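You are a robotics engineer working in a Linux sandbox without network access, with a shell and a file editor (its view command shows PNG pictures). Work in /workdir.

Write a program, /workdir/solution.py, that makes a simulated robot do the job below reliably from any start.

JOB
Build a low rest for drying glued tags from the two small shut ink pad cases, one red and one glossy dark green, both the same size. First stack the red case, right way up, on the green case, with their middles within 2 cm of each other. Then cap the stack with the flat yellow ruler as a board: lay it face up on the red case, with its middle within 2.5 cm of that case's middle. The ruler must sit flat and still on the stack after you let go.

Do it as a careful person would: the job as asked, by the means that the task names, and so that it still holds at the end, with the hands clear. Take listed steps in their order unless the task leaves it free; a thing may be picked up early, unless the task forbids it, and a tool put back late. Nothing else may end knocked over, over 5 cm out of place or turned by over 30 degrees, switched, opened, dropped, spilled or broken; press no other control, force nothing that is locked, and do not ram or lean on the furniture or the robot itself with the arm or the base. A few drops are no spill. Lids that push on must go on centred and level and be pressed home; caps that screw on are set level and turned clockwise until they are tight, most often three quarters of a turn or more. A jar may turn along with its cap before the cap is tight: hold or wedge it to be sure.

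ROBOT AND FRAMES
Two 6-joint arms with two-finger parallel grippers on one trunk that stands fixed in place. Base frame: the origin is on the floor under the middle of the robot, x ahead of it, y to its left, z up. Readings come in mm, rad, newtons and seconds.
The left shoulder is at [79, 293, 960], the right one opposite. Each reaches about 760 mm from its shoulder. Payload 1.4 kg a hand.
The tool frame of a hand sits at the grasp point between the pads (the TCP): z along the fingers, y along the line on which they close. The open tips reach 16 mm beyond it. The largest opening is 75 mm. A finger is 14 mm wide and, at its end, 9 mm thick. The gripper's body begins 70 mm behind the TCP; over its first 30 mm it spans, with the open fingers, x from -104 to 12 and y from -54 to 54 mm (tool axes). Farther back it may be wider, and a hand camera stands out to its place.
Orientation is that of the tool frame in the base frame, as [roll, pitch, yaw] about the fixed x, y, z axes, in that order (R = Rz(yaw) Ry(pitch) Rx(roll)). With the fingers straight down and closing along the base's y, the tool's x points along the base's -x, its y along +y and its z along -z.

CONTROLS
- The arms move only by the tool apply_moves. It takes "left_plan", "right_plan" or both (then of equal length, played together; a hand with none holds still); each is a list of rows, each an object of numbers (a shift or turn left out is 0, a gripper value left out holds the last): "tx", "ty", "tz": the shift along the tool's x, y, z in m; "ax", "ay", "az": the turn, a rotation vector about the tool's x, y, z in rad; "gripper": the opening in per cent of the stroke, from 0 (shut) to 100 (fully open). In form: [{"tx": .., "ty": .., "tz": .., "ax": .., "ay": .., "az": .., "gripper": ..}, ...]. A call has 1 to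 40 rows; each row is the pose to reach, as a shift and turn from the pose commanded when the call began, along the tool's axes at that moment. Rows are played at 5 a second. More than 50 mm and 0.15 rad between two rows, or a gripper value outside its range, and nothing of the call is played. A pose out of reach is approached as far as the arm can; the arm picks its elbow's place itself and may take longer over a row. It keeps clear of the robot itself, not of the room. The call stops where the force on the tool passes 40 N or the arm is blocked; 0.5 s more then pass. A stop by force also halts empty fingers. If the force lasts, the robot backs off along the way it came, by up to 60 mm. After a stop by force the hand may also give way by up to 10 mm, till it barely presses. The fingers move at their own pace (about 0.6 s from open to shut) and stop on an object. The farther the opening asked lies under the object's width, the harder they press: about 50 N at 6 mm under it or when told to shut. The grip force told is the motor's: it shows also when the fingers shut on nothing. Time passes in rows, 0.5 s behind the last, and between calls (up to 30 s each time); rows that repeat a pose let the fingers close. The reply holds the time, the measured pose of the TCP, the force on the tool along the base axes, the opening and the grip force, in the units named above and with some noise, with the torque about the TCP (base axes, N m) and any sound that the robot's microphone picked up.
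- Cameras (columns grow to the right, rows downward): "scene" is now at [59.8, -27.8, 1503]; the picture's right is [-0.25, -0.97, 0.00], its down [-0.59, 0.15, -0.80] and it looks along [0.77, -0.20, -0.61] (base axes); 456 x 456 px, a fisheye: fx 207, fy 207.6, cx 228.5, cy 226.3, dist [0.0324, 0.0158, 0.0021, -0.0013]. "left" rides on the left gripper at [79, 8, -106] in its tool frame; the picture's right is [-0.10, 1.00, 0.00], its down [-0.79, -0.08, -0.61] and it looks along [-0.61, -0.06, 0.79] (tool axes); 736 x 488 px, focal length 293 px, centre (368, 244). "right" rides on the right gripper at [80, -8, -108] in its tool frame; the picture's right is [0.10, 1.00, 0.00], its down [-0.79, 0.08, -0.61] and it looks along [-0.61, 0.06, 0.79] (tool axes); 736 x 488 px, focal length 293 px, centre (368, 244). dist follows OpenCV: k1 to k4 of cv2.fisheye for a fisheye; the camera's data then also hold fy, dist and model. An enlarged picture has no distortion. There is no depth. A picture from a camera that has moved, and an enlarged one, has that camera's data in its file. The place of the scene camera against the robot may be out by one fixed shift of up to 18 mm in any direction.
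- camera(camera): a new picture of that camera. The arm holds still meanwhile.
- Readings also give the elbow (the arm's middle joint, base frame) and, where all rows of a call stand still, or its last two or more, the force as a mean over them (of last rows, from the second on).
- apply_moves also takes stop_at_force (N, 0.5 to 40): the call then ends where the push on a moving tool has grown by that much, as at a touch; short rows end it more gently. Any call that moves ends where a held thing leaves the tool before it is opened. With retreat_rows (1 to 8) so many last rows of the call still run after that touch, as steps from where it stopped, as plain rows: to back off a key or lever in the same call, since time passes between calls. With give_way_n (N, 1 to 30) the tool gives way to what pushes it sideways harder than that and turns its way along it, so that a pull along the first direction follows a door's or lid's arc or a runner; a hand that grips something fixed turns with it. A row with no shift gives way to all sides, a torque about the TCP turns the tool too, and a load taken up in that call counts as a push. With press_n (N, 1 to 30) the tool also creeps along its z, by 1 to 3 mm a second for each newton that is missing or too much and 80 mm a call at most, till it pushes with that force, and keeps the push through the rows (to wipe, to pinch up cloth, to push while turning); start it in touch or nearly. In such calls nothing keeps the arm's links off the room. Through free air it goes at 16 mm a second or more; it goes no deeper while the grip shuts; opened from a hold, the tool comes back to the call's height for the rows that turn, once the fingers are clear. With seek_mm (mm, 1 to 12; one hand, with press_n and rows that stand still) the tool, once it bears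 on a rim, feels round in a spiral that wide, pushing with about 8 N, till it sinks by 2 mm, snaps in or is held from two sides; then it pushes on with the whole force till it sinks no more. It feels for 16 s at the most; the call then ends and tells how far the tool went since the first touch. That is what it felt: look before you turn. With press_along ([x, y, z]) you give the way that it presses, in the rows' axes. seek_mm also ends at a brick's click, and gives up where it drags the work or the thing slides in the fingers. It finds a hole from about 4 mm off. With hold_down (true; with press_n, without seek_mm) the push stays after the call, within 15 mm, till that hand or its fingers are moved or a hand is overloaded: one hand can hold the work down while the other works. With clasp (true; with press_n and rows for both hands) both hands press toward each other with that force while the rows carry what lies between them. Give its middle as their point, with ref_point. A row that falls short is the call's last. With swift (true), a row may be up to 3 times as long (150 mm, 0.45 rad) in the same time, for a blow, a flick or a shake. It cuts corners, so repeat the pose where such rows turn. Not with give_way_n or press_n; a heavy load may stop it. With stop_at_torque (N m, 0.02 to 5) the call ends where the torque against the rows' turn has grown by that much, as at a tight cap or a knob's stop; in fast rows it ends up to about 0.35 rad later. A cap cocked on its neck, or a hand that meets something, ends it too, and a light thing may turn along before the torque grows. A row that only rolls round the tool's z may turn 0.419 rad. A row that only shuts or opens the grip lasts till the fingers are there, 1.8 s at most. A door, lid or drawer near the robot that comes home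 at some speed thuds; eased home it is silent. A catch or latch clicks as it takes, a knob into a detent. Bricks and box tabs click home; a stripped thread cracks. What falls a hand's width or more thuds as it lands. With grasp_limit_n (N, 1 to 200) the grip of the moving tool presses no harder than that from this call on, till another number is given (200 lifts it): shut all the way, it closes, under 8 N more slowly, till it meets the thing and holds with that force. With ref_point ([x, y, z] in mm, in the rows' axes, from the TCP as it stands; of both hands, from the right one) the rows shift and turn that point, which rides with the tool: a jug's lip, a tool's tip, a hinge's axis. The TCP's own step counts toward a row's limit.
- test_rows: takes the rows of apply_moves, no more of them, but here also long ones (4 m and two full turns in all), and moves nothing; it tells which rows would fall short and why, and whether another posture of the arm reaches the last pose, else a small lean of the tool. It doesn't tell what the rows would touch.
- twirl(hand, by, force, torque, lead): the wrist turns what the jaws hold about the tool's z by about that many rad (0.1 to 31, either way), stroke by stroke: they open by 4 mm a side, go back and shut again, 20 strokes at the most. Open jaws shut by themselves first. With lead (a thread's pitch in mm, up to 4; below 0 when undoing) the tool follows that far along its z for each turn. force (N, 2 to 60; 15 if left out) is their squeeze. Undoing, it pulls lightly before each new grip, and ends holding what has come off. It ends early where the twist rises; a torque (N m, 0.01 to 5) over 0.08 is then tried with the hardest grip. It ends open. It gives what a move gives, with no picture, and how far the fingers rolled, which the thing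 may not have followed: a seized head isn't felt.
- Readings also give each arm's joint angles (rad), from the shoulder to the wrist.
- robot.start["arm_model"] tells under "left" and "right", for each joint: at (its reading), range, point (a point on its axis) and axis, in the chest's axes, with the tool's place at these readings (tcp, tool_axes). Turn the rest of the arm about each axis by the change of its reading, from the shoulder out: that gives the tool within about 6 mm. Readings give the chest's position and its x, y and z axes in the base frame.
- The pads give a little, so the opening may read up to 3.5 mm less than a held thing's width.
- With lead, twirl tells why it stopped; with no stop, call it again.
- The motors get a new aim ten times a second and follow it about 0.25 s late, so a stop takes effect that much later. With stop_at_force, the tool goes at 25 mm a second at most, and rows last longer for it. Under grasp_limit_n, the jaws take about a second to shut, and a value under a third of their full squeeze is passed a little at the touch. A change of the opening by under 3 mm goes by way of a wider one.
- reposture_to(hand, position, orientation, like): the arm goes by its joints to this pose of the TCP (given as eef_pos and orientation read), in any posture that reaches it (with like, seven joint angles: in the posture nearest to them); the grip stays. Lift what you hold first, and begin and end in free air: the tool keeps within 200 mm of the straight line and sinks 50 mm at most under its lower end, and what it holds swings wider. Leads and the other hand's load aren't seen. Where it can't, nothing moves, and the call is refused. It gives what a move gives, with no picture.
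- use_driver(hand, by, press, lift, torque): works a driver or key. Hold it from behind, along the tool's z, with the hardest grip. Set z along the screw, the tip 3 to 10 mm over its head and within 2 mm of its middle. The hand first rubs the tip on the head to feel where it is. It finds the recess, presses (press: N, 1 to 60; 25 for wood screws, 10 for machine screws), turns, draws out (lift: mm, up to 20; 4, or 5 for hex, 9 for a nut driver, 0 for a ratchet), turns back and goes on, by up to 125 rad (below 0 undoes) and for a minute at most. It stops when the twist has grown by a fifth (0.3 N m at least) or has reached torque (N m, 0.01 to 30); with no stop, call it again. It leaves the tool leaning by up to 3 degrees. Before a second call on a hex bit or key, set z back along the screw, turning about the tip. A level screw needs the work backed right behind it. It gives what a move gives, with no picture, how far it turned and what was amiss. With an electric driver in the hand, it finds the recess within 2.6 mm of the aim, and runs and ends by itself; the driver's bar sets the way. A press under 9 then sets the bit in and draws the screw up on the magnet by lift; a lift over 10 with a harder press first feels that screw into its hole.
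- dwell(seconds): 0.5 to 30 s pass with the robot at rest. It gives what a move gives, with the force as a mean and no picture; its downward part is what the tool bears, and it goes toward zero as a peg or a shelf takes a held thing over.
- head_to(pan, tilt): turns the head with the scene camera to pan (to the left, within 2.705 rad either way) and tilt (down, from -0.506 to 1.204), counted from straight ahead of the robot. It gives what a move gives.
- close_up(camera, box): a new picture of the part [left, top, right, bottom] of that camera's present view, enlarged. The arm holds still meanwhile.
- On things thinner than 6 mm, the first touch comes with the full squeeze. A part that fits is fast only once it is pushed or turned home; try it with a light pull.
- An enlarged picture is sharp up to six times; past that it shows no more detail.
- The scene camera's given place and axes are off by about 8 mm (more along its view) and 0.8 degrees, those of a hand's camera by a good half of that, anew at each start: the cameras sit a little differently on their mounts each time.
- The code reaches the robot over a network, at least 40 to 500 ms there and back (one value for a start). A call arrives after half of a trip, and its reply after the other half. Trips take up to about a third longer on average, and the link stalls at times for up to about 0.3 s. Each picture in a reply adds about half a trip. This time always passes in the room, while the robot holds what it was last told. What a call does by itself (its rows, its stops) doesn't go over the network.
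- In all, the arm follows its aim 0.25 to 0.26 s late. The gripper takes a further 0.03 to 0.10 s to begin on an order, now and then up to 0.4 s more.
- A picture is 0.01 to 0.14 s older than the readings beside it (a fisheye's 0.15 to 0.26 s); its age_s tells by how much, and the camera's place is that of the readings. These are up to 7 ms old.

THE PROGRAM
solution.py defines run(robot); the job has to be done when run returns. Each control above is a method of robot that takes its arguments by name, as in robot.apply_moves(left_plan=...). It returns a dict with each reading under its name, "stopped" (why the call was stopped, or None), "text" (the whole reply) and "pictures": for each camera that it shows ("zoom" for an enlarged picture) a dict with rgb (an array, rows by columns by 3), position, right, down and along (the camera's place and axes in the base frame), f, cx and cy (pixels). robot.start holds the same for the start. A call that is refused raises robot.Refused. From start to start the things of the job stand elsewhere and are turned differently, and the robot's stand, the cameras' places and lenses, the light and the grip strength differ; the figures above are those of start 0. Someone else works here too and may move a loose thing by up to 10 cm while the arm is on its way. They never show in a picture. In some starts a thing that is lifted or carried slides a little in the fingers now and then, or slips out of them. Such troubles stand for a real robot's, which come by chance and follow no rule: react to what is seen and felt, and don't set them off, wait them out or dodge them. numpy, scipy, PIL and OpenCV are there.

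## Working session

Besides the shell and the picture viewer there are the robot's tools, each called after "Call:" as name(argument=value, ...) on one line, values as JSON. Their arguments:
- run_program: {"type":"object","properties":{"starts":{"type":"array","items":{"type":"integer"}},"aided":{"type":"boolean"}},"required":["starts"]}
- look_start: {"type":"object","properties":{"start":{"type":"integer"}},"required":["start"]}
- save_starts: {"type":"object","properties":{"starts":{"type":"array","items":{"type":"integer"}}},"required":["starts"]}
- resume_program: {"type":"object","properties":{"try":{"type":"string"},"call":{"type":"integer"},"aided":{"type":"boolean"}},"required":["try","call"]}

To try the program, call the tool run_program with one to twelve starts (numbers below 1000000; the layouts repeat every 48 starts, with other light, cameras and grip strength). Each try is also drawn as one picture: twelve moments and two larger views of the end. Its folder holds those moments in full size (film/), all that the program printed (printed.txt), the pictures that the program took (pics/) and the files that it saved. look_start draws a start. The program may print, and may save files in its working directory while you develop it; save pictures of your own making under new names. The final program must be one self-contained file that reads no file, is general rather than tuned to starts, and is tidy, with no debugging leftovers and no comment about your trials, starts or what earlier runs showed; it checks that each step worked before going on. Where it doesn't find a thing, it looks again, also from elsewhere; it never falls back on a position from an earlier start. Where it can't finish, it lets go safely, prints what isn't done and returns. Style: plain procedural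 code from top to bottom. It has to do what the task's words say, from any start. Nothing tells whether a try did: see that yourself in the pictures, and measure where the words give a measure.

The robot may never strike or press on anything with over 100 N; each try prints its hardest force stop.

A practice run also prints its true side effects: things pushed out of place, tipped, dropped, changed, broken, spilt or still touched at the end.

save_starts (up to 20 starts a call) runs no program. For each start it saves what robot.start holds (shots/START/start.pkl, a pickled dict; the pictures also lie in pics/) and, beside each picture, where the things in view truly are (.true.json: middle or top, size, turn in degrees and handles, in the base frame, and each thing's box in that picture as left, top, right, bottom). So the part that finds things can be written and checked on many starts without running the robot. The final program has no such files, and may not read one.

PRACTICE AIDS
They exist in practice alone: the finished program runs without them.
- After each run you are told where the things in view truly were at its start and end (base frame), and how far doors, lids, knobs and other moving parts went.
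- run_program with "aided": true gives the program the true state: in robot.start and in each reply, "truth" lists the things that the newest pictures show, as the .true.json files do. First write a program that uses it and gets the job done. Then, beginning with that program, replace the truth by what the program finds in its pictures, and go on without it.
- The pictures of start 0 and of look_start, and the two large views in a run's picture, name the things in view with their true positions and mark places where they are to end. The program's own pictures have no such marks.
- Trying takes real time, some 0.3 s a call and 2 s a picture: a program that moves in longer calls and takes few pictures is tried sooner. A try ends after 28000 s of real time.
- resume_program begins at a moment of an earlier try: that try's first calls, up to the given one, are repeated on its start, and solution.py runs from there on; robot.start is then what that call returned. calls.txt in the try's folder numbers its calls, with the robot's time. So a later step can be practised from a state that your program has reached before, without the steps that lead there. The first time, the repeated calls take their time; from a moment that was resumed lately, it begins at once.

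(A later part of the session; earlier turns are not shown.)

View /workdir/pics/e.png

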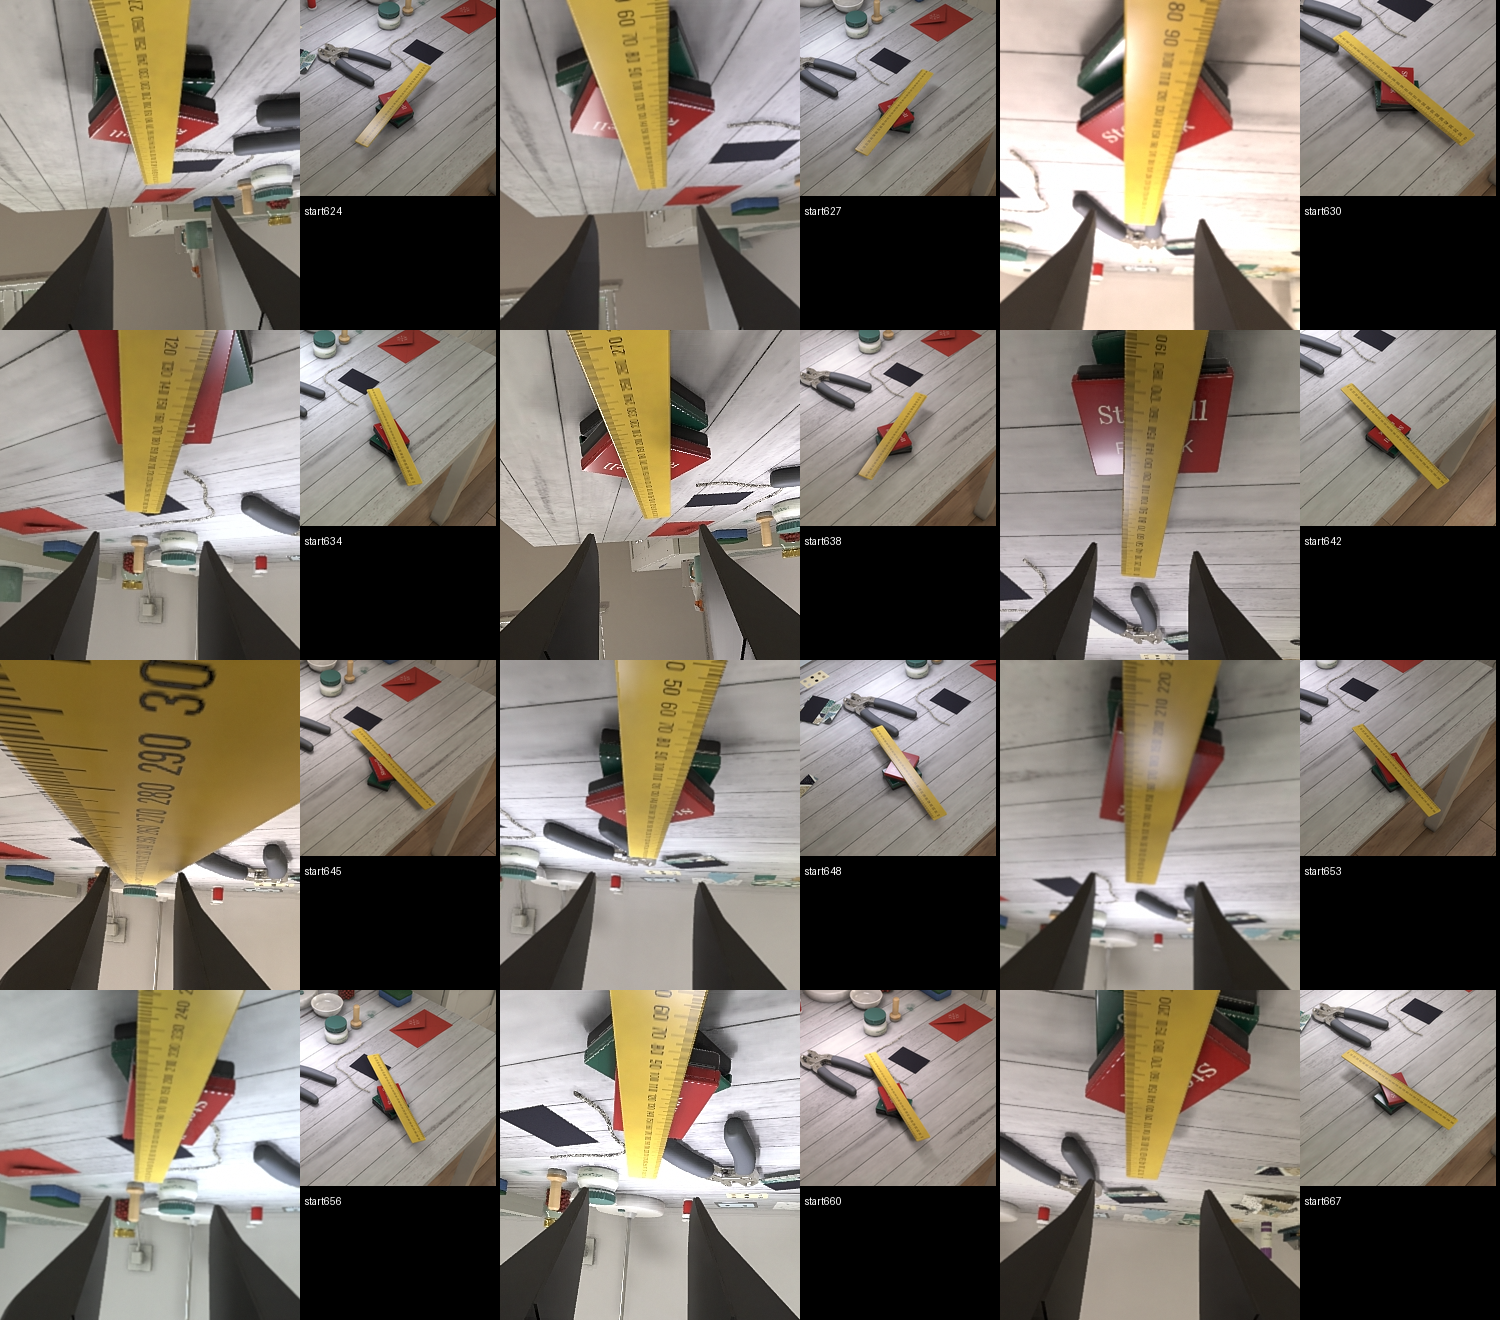

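```bash
cd /workdir; cmp solution.py dev/final_048.py && echo same; wc -l solution.py; sed -n 1,420p solution.py
```

```text
same
1542 solution.py
"""Stack the red ink pad case on the green one, then cap the stack with the ruler.

The program works in rounds. The head camera finds the three things, the next carry is chosen from
how they lie, and a hand makes it under its own camera. It ends when a survey shows the rest standing.

Lengths are in mm and angles in rad. A pose is a 4 x 4 matrix in the base frame. A thing's
frame lies in the middle of its underside, with x along its length.
"""
from types import SimpleNamespace

import cv2
import numpy as np
from scipy.optimize import linprog
from scipy.spatial.transform import Rotation

DEG = np.pi / 180
UP = np.array([0.0, 0.0, 1.0])

# The workplace.
TABLE = 760.0
SIZE = {"green": (78.0, 56.0, 20.0), "red": (78.0, 56.0, 20.0), "ruler": (312.0, 34.0, 3.0)}
TITLE = {"green": "the green case", "red": "the red case", "ruler": "the ruler"}
BELOW = {"green": (), "red": ("green",), "ruler": ("green", "red")}  # what a thing can lie on
LID_RIM = 11.0  # height at which a case's dark base ends and its coloured lid begins

# The robot.
SHOULDER = {"left": np.array([60.0, 300.0, 960.0]), "right": np.array([60.0, -300.0, 960.0])}
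OTHER = {"left": "right", "right": "left"}
SHOULDER_OUT, UPPER_ARM, FOREARM, ELBOW_BEND, WRIST_LINK = 20.0, 264.0, 252.3, 0.2403, 74.0
WRIST_IN_TOOL = np.array([-44.0, 0.0, -166.4])
PLATE = np.array([[x, y, 855] for x in (-150, 172) for y in (-400, 400)], float)  # what the arms stand on
STROKE = 75.0
# Finger geometry in tool axes, with y counted outward from the pad.
FINGER_EDGES = np.array([  # two ends of a visible edge, and the way into the finger
    [[6.1, 0.2, 12.1], [-2.1, 0.0, 11.4], [0, 1, 0]],
    [[-6.6, -0.1, 8.3], [-25.4, 0.5, -13.0], [0, 1, 0]],
    [[7.5, 3.2, 9.5], [7.5, 7.3, -13.1], [0, -1, 0]],
    [[7.7, 8.3, -17.4], [7.7, 14.8, -32.9], [0, -1, 0]]])
FINGER_HULL = np.array([[7, 0, 12], [-3, 0, 12], [7, 3, 11], [8, 8, -15], [8, 31, -70],
                        [8, 0, -70], [-25, 0, -13], [-66, 0, -70]], float)
BODY_HULL = np.array([[x, y, z] for x in (-104, -18) for y in (-54, 54) for z in (-68, -100)], float)

TIP_REACH, TIP_HALF_WIDTH = 14.0, 6.0
# Balls (x, y, z, radius) that fill a finger, and the gripper's body with its camera.
FINGER_BALLS = np.array([[3, 4, 11, 4], [-3, 4, 11, 4], [2, 6, -8, 6], [-15, 6, -10, 6],
                         [-2, 10, -35, 10], [-33, 10, -35, 10]])
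BODY_BALLS = np.array([[x, y, -84, 18] for x in (-88, -46, -4) for y in (-38, 0, 38)]
                      + [[80, y, -107, 16] for y in (-8, 8)])

# How things are taken.
OPENING = {"red": STROKE, "ruler": 50.0}
GRIP_RANGE = {"red": 22.0, "ruler": 60.0}  # how far from its middle a thing is still well held
TIP_CLEARANCE = {"red": 3.0, "ruler": 0.0}  # height of the fingertips over the thing's underside
LIFT = {"red": 40.0, "ruler": 70.0}
PULL = 80.0  # how far a case that is out of reach is slid nearer
DETOUR_COST = 3.0
ROUNDS = 16

# Expected errors: of the head camera's axes and place; of an arm's joint offsets and place, and their drift.
HEAD_SPREAD = np.array([0.7 * DEG, 0.7 * DEG, 0.7 * DEG, 10.0, 10.0, 14.0])
ARM_SPREAD = np.array([1.0 * DEG, 3.5 * DEG, 3.0 * DEG, 4.5 * DEG, 20.0, 20.0, 10.0])
ARM_DRIFT = np.array([0.2 * DEG, 0.5 * DEG, 0.5 * DEG, 0.5 * DEG, 2.5, 2.5, 2.5])

state = SimpleNamespace()


# ---------------------------------------------------------------- geometry

def pose(position=(0, 0, 0), rotvec=(0, 0, 0)):
    T = np.eye(4)
    T[:3, :3] = cv2.Rodrigues(np.array(rotvec, float))[0]
    T[:3, 3] = position
    return T


def flat_pose(x, y, z, yaw):
    """Level pose or, from arrays, a whole array of them."""
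    x, y, z, yaw = np.broadcast_arrays(x, y, z, yaw)
    T = np.zeros(x.shape + (4, 4))
    T[..., 0, 0] = T[..., 1, 1] = np.cos(yaw)
    T[..., 1, 0], T[..., 0, 1] = np.sin(yaw), -np.sin(yaw)
    T[..., 2, 2] = T[..., 3, 3] = 1
    T[..., 0, 3], T[..., 1, 3], T[..., 2, 3] = x, y, z
    return T


def turn_about(point, rotvec):
    return pose(point, rotvec) @ pose(-point)


def raised(T, height):
    return pose(height * UP) @ T


def carry_points(T, points):
    return points @ np.swapaxes(T[..., :3, :3], -1, -2) + T[..., None, :3, 3]


def rotvec_of(T):
    return Rotation.from_matrix(T[:3, :3]).as_rotvec()


def heading(T):
    """Direction on the table that is square to the pose's y axis."""
    return np.arctan2(-T[..., 0, 1], T[..., 1, 1])


def wrap(angle, period=2 * np.pi):
    return (angle + period / 2) % period - period / 2


def corners(name):
    length, width, height = SIZE[name]
    return np.array([[i * length / 2, j * width / 2, k * height] for i in (-1, 1) for j in (-1, 1) for k in (0, 1)])


def grid(*axes):
    return [values.ravel() for values in np.meshgrid(*axes)]


def gap_between(A, B):
    """Level distance between the origins of two poses."""
    return np.linalg.norm(A[..., :2, 3] - B[..., :2, 3], axis=-1)


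def alike(A, B, distance, angle):
    return gap_between(A, B) < distance and np.linalg.norm(rotvec_of(np.linalg.inv(A) @ B)) < angle


def is_level(T):
    return T[2, 2] > np.cos(0.3 * DEG)


def resting(name, T):
    """The pose in which a thing lies at the place and heading of T: on the table, on another, or leaning on it."""
    length, width, _ = SIZE[name]
    level = flat_pose(*T[:2, 3], TABLE, heading(T))
    x, y = grid(np.linspace(-length / 2, length / 2, int(length / 4)), np.linspace(-width / 2, width / 2, 9))
    points, floor = carry_points(level, np.c_[x, y, 0 * x]), np.zeros(len(x))
    for other in set(BELOW[name]) & set(state.things):
        local = carry_points(np.linalg.inv(state.things[other]), points)
        over = (np.abs(local[:, :2]) < np.array(SIZE[other][:2]) / 2 - 3).all(1)
        floor = np.maximum(floor, over * (SIZE[other][2] - local[:, 2]))
    if not floor.any():
        return level
    rise, roll, height = linprog([0, 0, 1], -np.c_[x, y, np.ones(len(x))], -floor, bounds=(None, None)).x
    return level @ pose(height * UP, [np.arctan(roll), -np.arctan(rise), 0])


# ---------------------------------------------------------------- arm model

def wrist_axes(side, T):
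    """Wrist centre, outward direction of the arm, and the wrist's pitch and yaw axes."""
    centre = T[..., :3, :3] @ WRIST_IN_TOOL + T[..., :3, 3]
    out = (centre - SHOULDER[side]) * [1, 1, 0]
    out /= np.linalg.norm(out, axis=-1, keepdims=True)
    pitch_axis = np.cross(UP, out)
    yaw_axis = np.cross(pitch_axis, T[..., :3, 2])
    return centre, out, pitch_axis, yaw_axis / np.linalg.norm(yaw_axis, axis=-1, keepdims=True)


def bend(side, T, angles):
    """The tool's pose after turning the shoulder's yaw and the three wrist joints by these angles."""
    centre, _, pitch_axis, yaw_axis = wrist_axes(side, T)
    hinge = centre - WRIST_LINK * np.cross(yaw_axis, pitch_axis)
    return (turn_about(SHOULDER[side], angles[0] * UP) @ turn_about(hinge, angles[1] * pitch_axis)
            @ turn_about(centre, angles[2] * yaw_axis) @ turn_about(centre, angles[3] * T[:3, 2]) @ T)


def true_pose(side, read, error):
    """Where the tool is when it reads so; error holds four joint offsets and a shift."""
    return pose(error[4:]) @ bend(side, read, error[:4])


def read_pose(side, true):
    error = state.error[side]
    return bend(side, pose(-error[4:]) @ true, -error[:4])


def joint_room(side, T, as_read=False):
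    """How far these tool poses are from the arm's limits, in mm of reach; a degree counts as 1.5 mm."""
    error = 0 * state.error[side] if as_read else state.error[side]
    centre, out, pitch_axis, yaw_axis = wrist_axes(side, pose(-error[4:]) @ T)
    x_axis, z_axis = T[..., :3, 0], T[..., :3, 2]
    pitch = np.arctan2((z_axis * out).sum(-1), z_axis[..., 2]) % (2 * np.pi)
    yaw = np.arcsin(np.clip((z_axis * pitch_axis).sum(-1), -1, 1))
    roll = np.arctan2((np.cross(yaw_axis, x_axis) * z_axis).sum(-1), (yaw_axis * x_axis).sum(-1))
    arm = centre - SHOULDER[side]
    ahead = (arm * out).sum(-1) - SHOULDER_OUT - WRIST_LINK * np.sin(pitch)
    above = arm[..., 2] - WRIST_LINK * np.cos(pitch)
    span = np.hypot(ahead, above)
    elbow = np.arccos(np.clip((span ** 2 - UPPER_ARM ** 2 - FOREARM ** 2) / (2 * UPPER_ARM * FOREARM), -1, 1))
    lift = np.arctan2(ahead, above) - np.arctan2(FOREARM * np.sin(elbow), UPPER_ARM + FOREARM * np.cos(elbow))
    angles = np.minimum.reduce([1.536 - abs(pitch - lift - elbow - ELBOW_BEND - error[1]),
                                1.35 - abs(yaw + error[2]), 2.059 - abs(roll - error[3])])
    return np.minimum.reduce([UPPER_ARM + FOREARM - span, ahead - 120, 1.5 * angles / DEG])


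# ---------------------------------------------------------------- pictures

def lens_pose(picture):
    T = np.eye(4)
    T[:3] = np.column_stack([picture[key] for key in ("right", "down", "along", "position")])
    return T


def tool_reading(side, reply):
    return pose(reply[side + "_eef_pos"], Rotation.from_euler("xyz", reply[side + "_orientation"]).as_rotvec())


def camera_pose(view, error):
    """Pose of the view's camera under this estimate of the head's or the arm's error."""
    if view.camera == "scene":
        return view.read @ pose(error[3:], error[:3])
    return true_pose(view.camera, view.read, error) @ state.mount[view.camera]


def project(view, eye, points):
    """Pixels of points seen from the camera pose eye; what is behind the camera lands far outside."""
    local = (points - eye[:3, 3]) @ eye[:3, :3]
    return view.centre + view.f * local[..., :2] / np.maximum(local[..., 2:], 1.0)


def sample(image, pixels):
    """Values of an image at an N x M x 2 array of pixels; 0 outside it."""
    return cv2.remap(image, np.clip(pixels, -9, 9999).astype(np.float32), None, cv2.INTER_LINEAR)


def on_plane(view, eye, pixels, height):
    rays = np.c_[(pixels - view.centre) / view.f, np.ones(len(pixels))] @ eye[:3, :3].T
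    return eye[:2, 3] + rays[:, :2] * (height - eye[2, 3]) / np.minimum(rays[:, 2:], -1e-3)


def cover(view, eye, hulls, clear, pen=5):
    """Copy of the mask clear with the outlines of these convex point sets blanked."""
    clear = clear.copy()
    for points in hulls:
        share = np.linspace(0, 1, 17)[:, None, None, None]
        points = (points[:, None] * share + points[None] * (1 - share)).reshape(-1, 3)
        points = points[(points - eye[:3, 3]) @ eye[:3, 2] > 8]
        if len(points) > 2:
            outline = cv2.convexHull(np.rint(project(view, eye, points)).astype(np.int32))
            cv2.fillConvexPoly(clear, outline, 0)
            cv2.polylines(clear, [outline], True, 0, pen)
    return clear


def finger_points(points, opening, sign):
    return (points + [0, opening / 2, 0]) * [1, sign, 1]


def past_gripper(view, opening):
    hulls = [finger_points(FINGER_HULL, opening, sign) for sign in (-1, 1)] + [BODY_HULL]
    return cover(view, state.mount[view.camera], hulls, np.ones(view.shape, np.float32))


def make_view(camera, picture):
    """Prepare a picture: where it was taken from, its colour measures, and which pixels show the room."""
    rgb = cv2.GaussianBlur(picture["rgb"].astype(np.float32), (0, 0), 0.8)
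    view = SimpleNamespace(camera=camera, rgb=rgb, shape=rgb.shape[:2], f=picture["f"], read=lens_pose(picture),
                           centre=np.array([picture["cx"], picture["cy"]]), clear=np.ones(rgb.shape[:2], np.float32))
    if camera != "scene":
        view.read = view.read @ np.linalg.inv(state.given_mount[camera])
        view.clear = past_gripper(view, state.reply[camera + "_gripper_width"])
    eye = camera_pose(view, state.error[camera])
    rows, columns = np.nonzero(view.clear[::6, ::6])
    near = np.linalg.norm(on_plane(view, eye, 6.0 * np.c_[columns, rows], TABLE) - eye[:2, 3], axis=1) < 900
    logs = np.log(rgb + 10)
    tones = logs[6 * rows, 6 * columns][near if near.sum() > 50 else slice(None)]
    greyness = tones.mean(1) - 3 * np.ptp(tones, axis=1)
    r, g, b = cv2.split(logs - np.median(tones[greyness >= np.quantile(greyness, 0.6)], axis=0))
    view.light = (r + g + b) / 3
    view.tint = {"red": r - g - 0.8 * np.maximum(g - b, 0), "green": 1.5 * (g - r),
                 "ruler": 0.7 * (g - b - 1.5 * np.abs(r - g - 0.1))}
    view.colour = {name: np.clip((tint - 0.12) / 0.3, 0, 1) for name, tint in view.tint.items()}
    view.dark = np.clip((-view.light - 0.45) / 0.4, 0, 1) * (1 - np.maximum(view.colour["red"], view.colour["green"]))
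    around = cv2.medianBlur(cv2.resize(np.uint8(np.clip(128 + 100 * view.light, 0, 255)), None, fx=0.125, fy=0.125), 31)
    around = (cv2.resize(around, view.shape[::-1]).astype(np.float32) - 128) / 100
    view.glare = np.clip((view.light - around - 0.06) / 0.12, 0, 1)
    view.blinding = np.clip((rgb.min(-1) - 235) / 15, -9, 1)
    view.face = {name: np.minimum(colour + 0.7 * view.glare, 1) for name, colour in view.colour.items()}
    odd = (np.ptp([r, g, b], axis=0) > 0.16) | (np.abs(view.light - around) > 0.25)
    view.bare = 1 - cv2.medianBlur(np.uint8(odd), 5).astype(np.float32)
    return view


def hidden_by(view, eye, name, T, others):
    """Mask of the pixels in which this thing is not covered by the robot or by a higher or nearer thing."""
    def rank(key, pose_):
        return pose_[2, 3] + SIZE[key][2] - 0.002 * gap_between(pose_, eye)
    hulls = [carry_points(other, corners(key)) for key, other in others.items()
             if key != name and rank(key, other) > rank(name, T)]
    return cover(view, eye, hulls + [PLATE], view.clear)


# ---------------------------------------------------------------- rough search by colour

def sides(name):
    """Outward normal, direction, distance from the middle and half length of a thing's four sides."""
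    length, width, _ = SIZE[name]
    x, y = np.eye(3)[:2]
    return [(x, y, length / 2, width / 2), (y, x, width / 2, length / 2),
            (-x, y, length / 2, width / 2), (-y, x, width / 2, length / 2)]


def top_points(name):
    length, width, height = SIZE[name]
    return np.array([[x, y, height] for x in np.linspace(3 - length / 2, length / 2 - 3, 2 + int(length / 15))
                     for y in np.linspace(3 - width / 2, width / 2 - 3, 1 + int(width / 15))])


def likeness(view, eye, name, poses, clear):
    """How well the picture's colours match the thing at each pose: near 1 for a full, clear view."""
    colour, dark, face = view.colour[name] * clear, view.dark * clear, view.face[name] * clear
    solid = face if name == "ruler" else np.maximum(face, dark)

    def mean(image, points):
        return sample(image, project(view, eye, carry_points(poses, points))).mean(1)

    score = mean(face, top_points(name))
    towards = np.einsum("nij,ni->nj", poses[:, :3, :3], eye[:3, 3] - poses[:, :3, 3])
    walls, shown = 0, 1e-6
    for normal, along, distance, half in sides(name):
        line = normal * distance + np.linspace(3 - half, half - 3, 2 + int(half / 12))[:, None] * along
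        facing = np.maximum(towards @ normal - distance, 0) * half
        before, behind = mean(solid, line + 5 * normal), mean(solid, line + 4 * normal + SIZE[name][2] * UP)
        score -= 0.2 * np.where(facing > 0, before, behind)
        if name != "ruler":
            past_ends = normal * distance + np.outer([-half - 5, half + 5], along) + 5 * UP
            wall = 0.6 * mean(dark, line + 5 * UP) + 0.4 * mean(colour, line + 16 * UP) - 0.2 * mean(dark, past_ends)
            walls += facing * wall
            shown += facing
    return score if name == "ruler" else (score + walls / shown) / 2


def climb(view, eye, name, clear, start, reach, steps):
    """The likest level pose within reach (along, across, turn) of start, and its likeness."""
    best, reach = start, np.array(reach, float)
    for _ in range(3):
        along, across, turn = grid(*map(np.linspace, -reach, reach, steps))
        poses = best @ flat_pose(along, across, 0, turn)
        scores = likeness(view, eye, name, poses, clear) - 1e-4 * gap_between(poses, start)
        best = poses[scores.argmax()]
        reach, steps = 1.5 * reach / (np.array(steps) - 1), (5, 5, 5)
    return scores.max(), best


def along_ruler(view, eye, T, clear, places):
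    """For these places on the ruler's line: how much it looks like a ruler there, and how well they show.

    Where glare takes its colour, the ruler is still yellower or brighter than what lies to both sides.
    """
    x, y = np.meshgrid(places, [-9.0, 9.0, -25.0, 25.0])
    pixels = project(view, eye, carry_points(T, np.stack([x, y, 0 * x + SIZE["ruler"][2]], -1)))
    images = view.colour["ruler"], view.tint["ruler"], view.light, clear
    colour, tint, light, shown = (sample(image, pixels) for image in images)
    stands_out = (tint[:2].mean(0) - tint[2:]) / 0.15 + np.maximum(light[:2].mean(0) - light[2:], 0) / 0.25
    resolved = np.minimum(2 * np.linalg.norm(np.gradient(pixels[0], axis=0), axis=1), 1)
    return np.maximum(colour[:2].mean(0), np.clip(stands_out * shown[2:], 0, 1).min(0)), shown[:2].min(0) * resolved


def runs_on(view, eye, T, clear, slack):
    """Tells whether the ruler's yellow goes on for more than slack past an end of the pose T."""
    x, y = grid(SIZE["ruler"][0] / 2 + np.r_[0, slack:slack + 16:3], [-6.0, 6.0])
    for sign in (-1, 1):
        pixels = project(view, eye, carry_points(T, np.c_[sign * x, y, 0 * x + SIZE["ruler"][2]])).reshape(2, -1, 2)
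        shown = (sample(clear, pixels) > 0.99) & (np.linalg.norm(pixels - pixels[:, :1], axis=-1) > 5)
        if shown.sum() > 3 and sample(view.colour["ruler"], pixels)[shown].mean() > 0.5:
            return True
    return False


def far_end(view, eye, T, sign):
    """How far beyond its place at T the ruler's end on this side of x lies; 0 unless that is plain to see."""
    beyond = np.arange(-60, 61, 2.0)
    likely, _ = along_ruler(view, eye, T, view.clear, sign * (SIZE["ruler"][0] / 2 + beyond))
    cut = 10 + np.argmax(np.cumsum(likely - 0.5)[10:-10])
    plain = likely[:cut - 1].min() > 0.8 and likely[cut + 2:].mean() < 0.2 and abs(beyond[cut]) > 7
    return np.clip(beyond[cut], -22, 22) if plain else 0.0


def refine(view, eye, name, clear, start):
    """The likest pose close to start, and its likeness."""
    if name != "ruler":
        return climb(view, eye, name, clear, start, (30, 30, 9 * DEG), (9, 9, 3))
    _, start = climb(view, eye, name, clear, start, (30, 30, 9 * DEG), (3, 13, 11))
    shifts, half = np.arange(-100, 101, 2), SIZE[name][0] / 2
    likely, shown = along_ruler(view, eye, start, clear, np.arange(-100 - half, 101 + half, 2))
    gains = np.convolve((likely - 0.5) * shown, np.ones(len(likely) - len(shifts) + 1), "valid")
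    start = start @ flat_pose(shifts[np.argmax(gains - 0.02 * np.abs(shifts))], 0, 0, 0)
    return climb(view, eye, name, clear, start, (0, 2, 0.5 * DEG), (2, 3, 3))


def lifted(view, eye, name, clear, flat):
    """Poses in which a thing could rest that looks as if it lay on the table at flat, with their likeness."""
    found = []
    for height in np.arange(1 + 2 * len(BELOW[name])) * SIZE["red"][2] / 2:
        ray = eye[:3, 3] - flat[:3, 3]
        T = resting(name, pose(ray * height / ray[2]) @ flat)
        if abs(T[2, 3] - TABLE - height) < 8:
            score, T = refine(view, eye, name, clear, T)
            found.append((score, resting(name, T)))
    return found


def search(view, eye, name, clear, near=None):
    """Likely poses of a thing, near a pose or anywhere in reach, with their likeness; best first."""
    mask = cv2.morphologyEx(np.uint8(view.colour[name] * clear > 0.5), cv2.MORPH_CLOSE, np.ones((5, 5), np.uint8))
    _, labels, stats, _ = cv2.connectedComponentsWithStats(mask)
    found, blobs = [], 0
    for label in 1 + np.argsort(-stats[1:, cv2.CC_STAT_AREA])[:25]:
        points = on_plane(view, eye, np.argwhere(labels == label)[:, ::-1], TABLE + SIZE[name][2])
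        middle = np.median(points, axis=0)
        if near is None:
            wanted = blobs < 8 and min(np.linalg.norm(middle - shoulder[:2]) for shoulder in SHOULDER.values()) < 820
        else:
            wanted = blobs < 2 and np.linalg.norm(middle - near[:2, 3]) < 150 + SIZE[name][0] / 2
        if not wanted or len(points) < 12:
            continue
        blobs += 1
```

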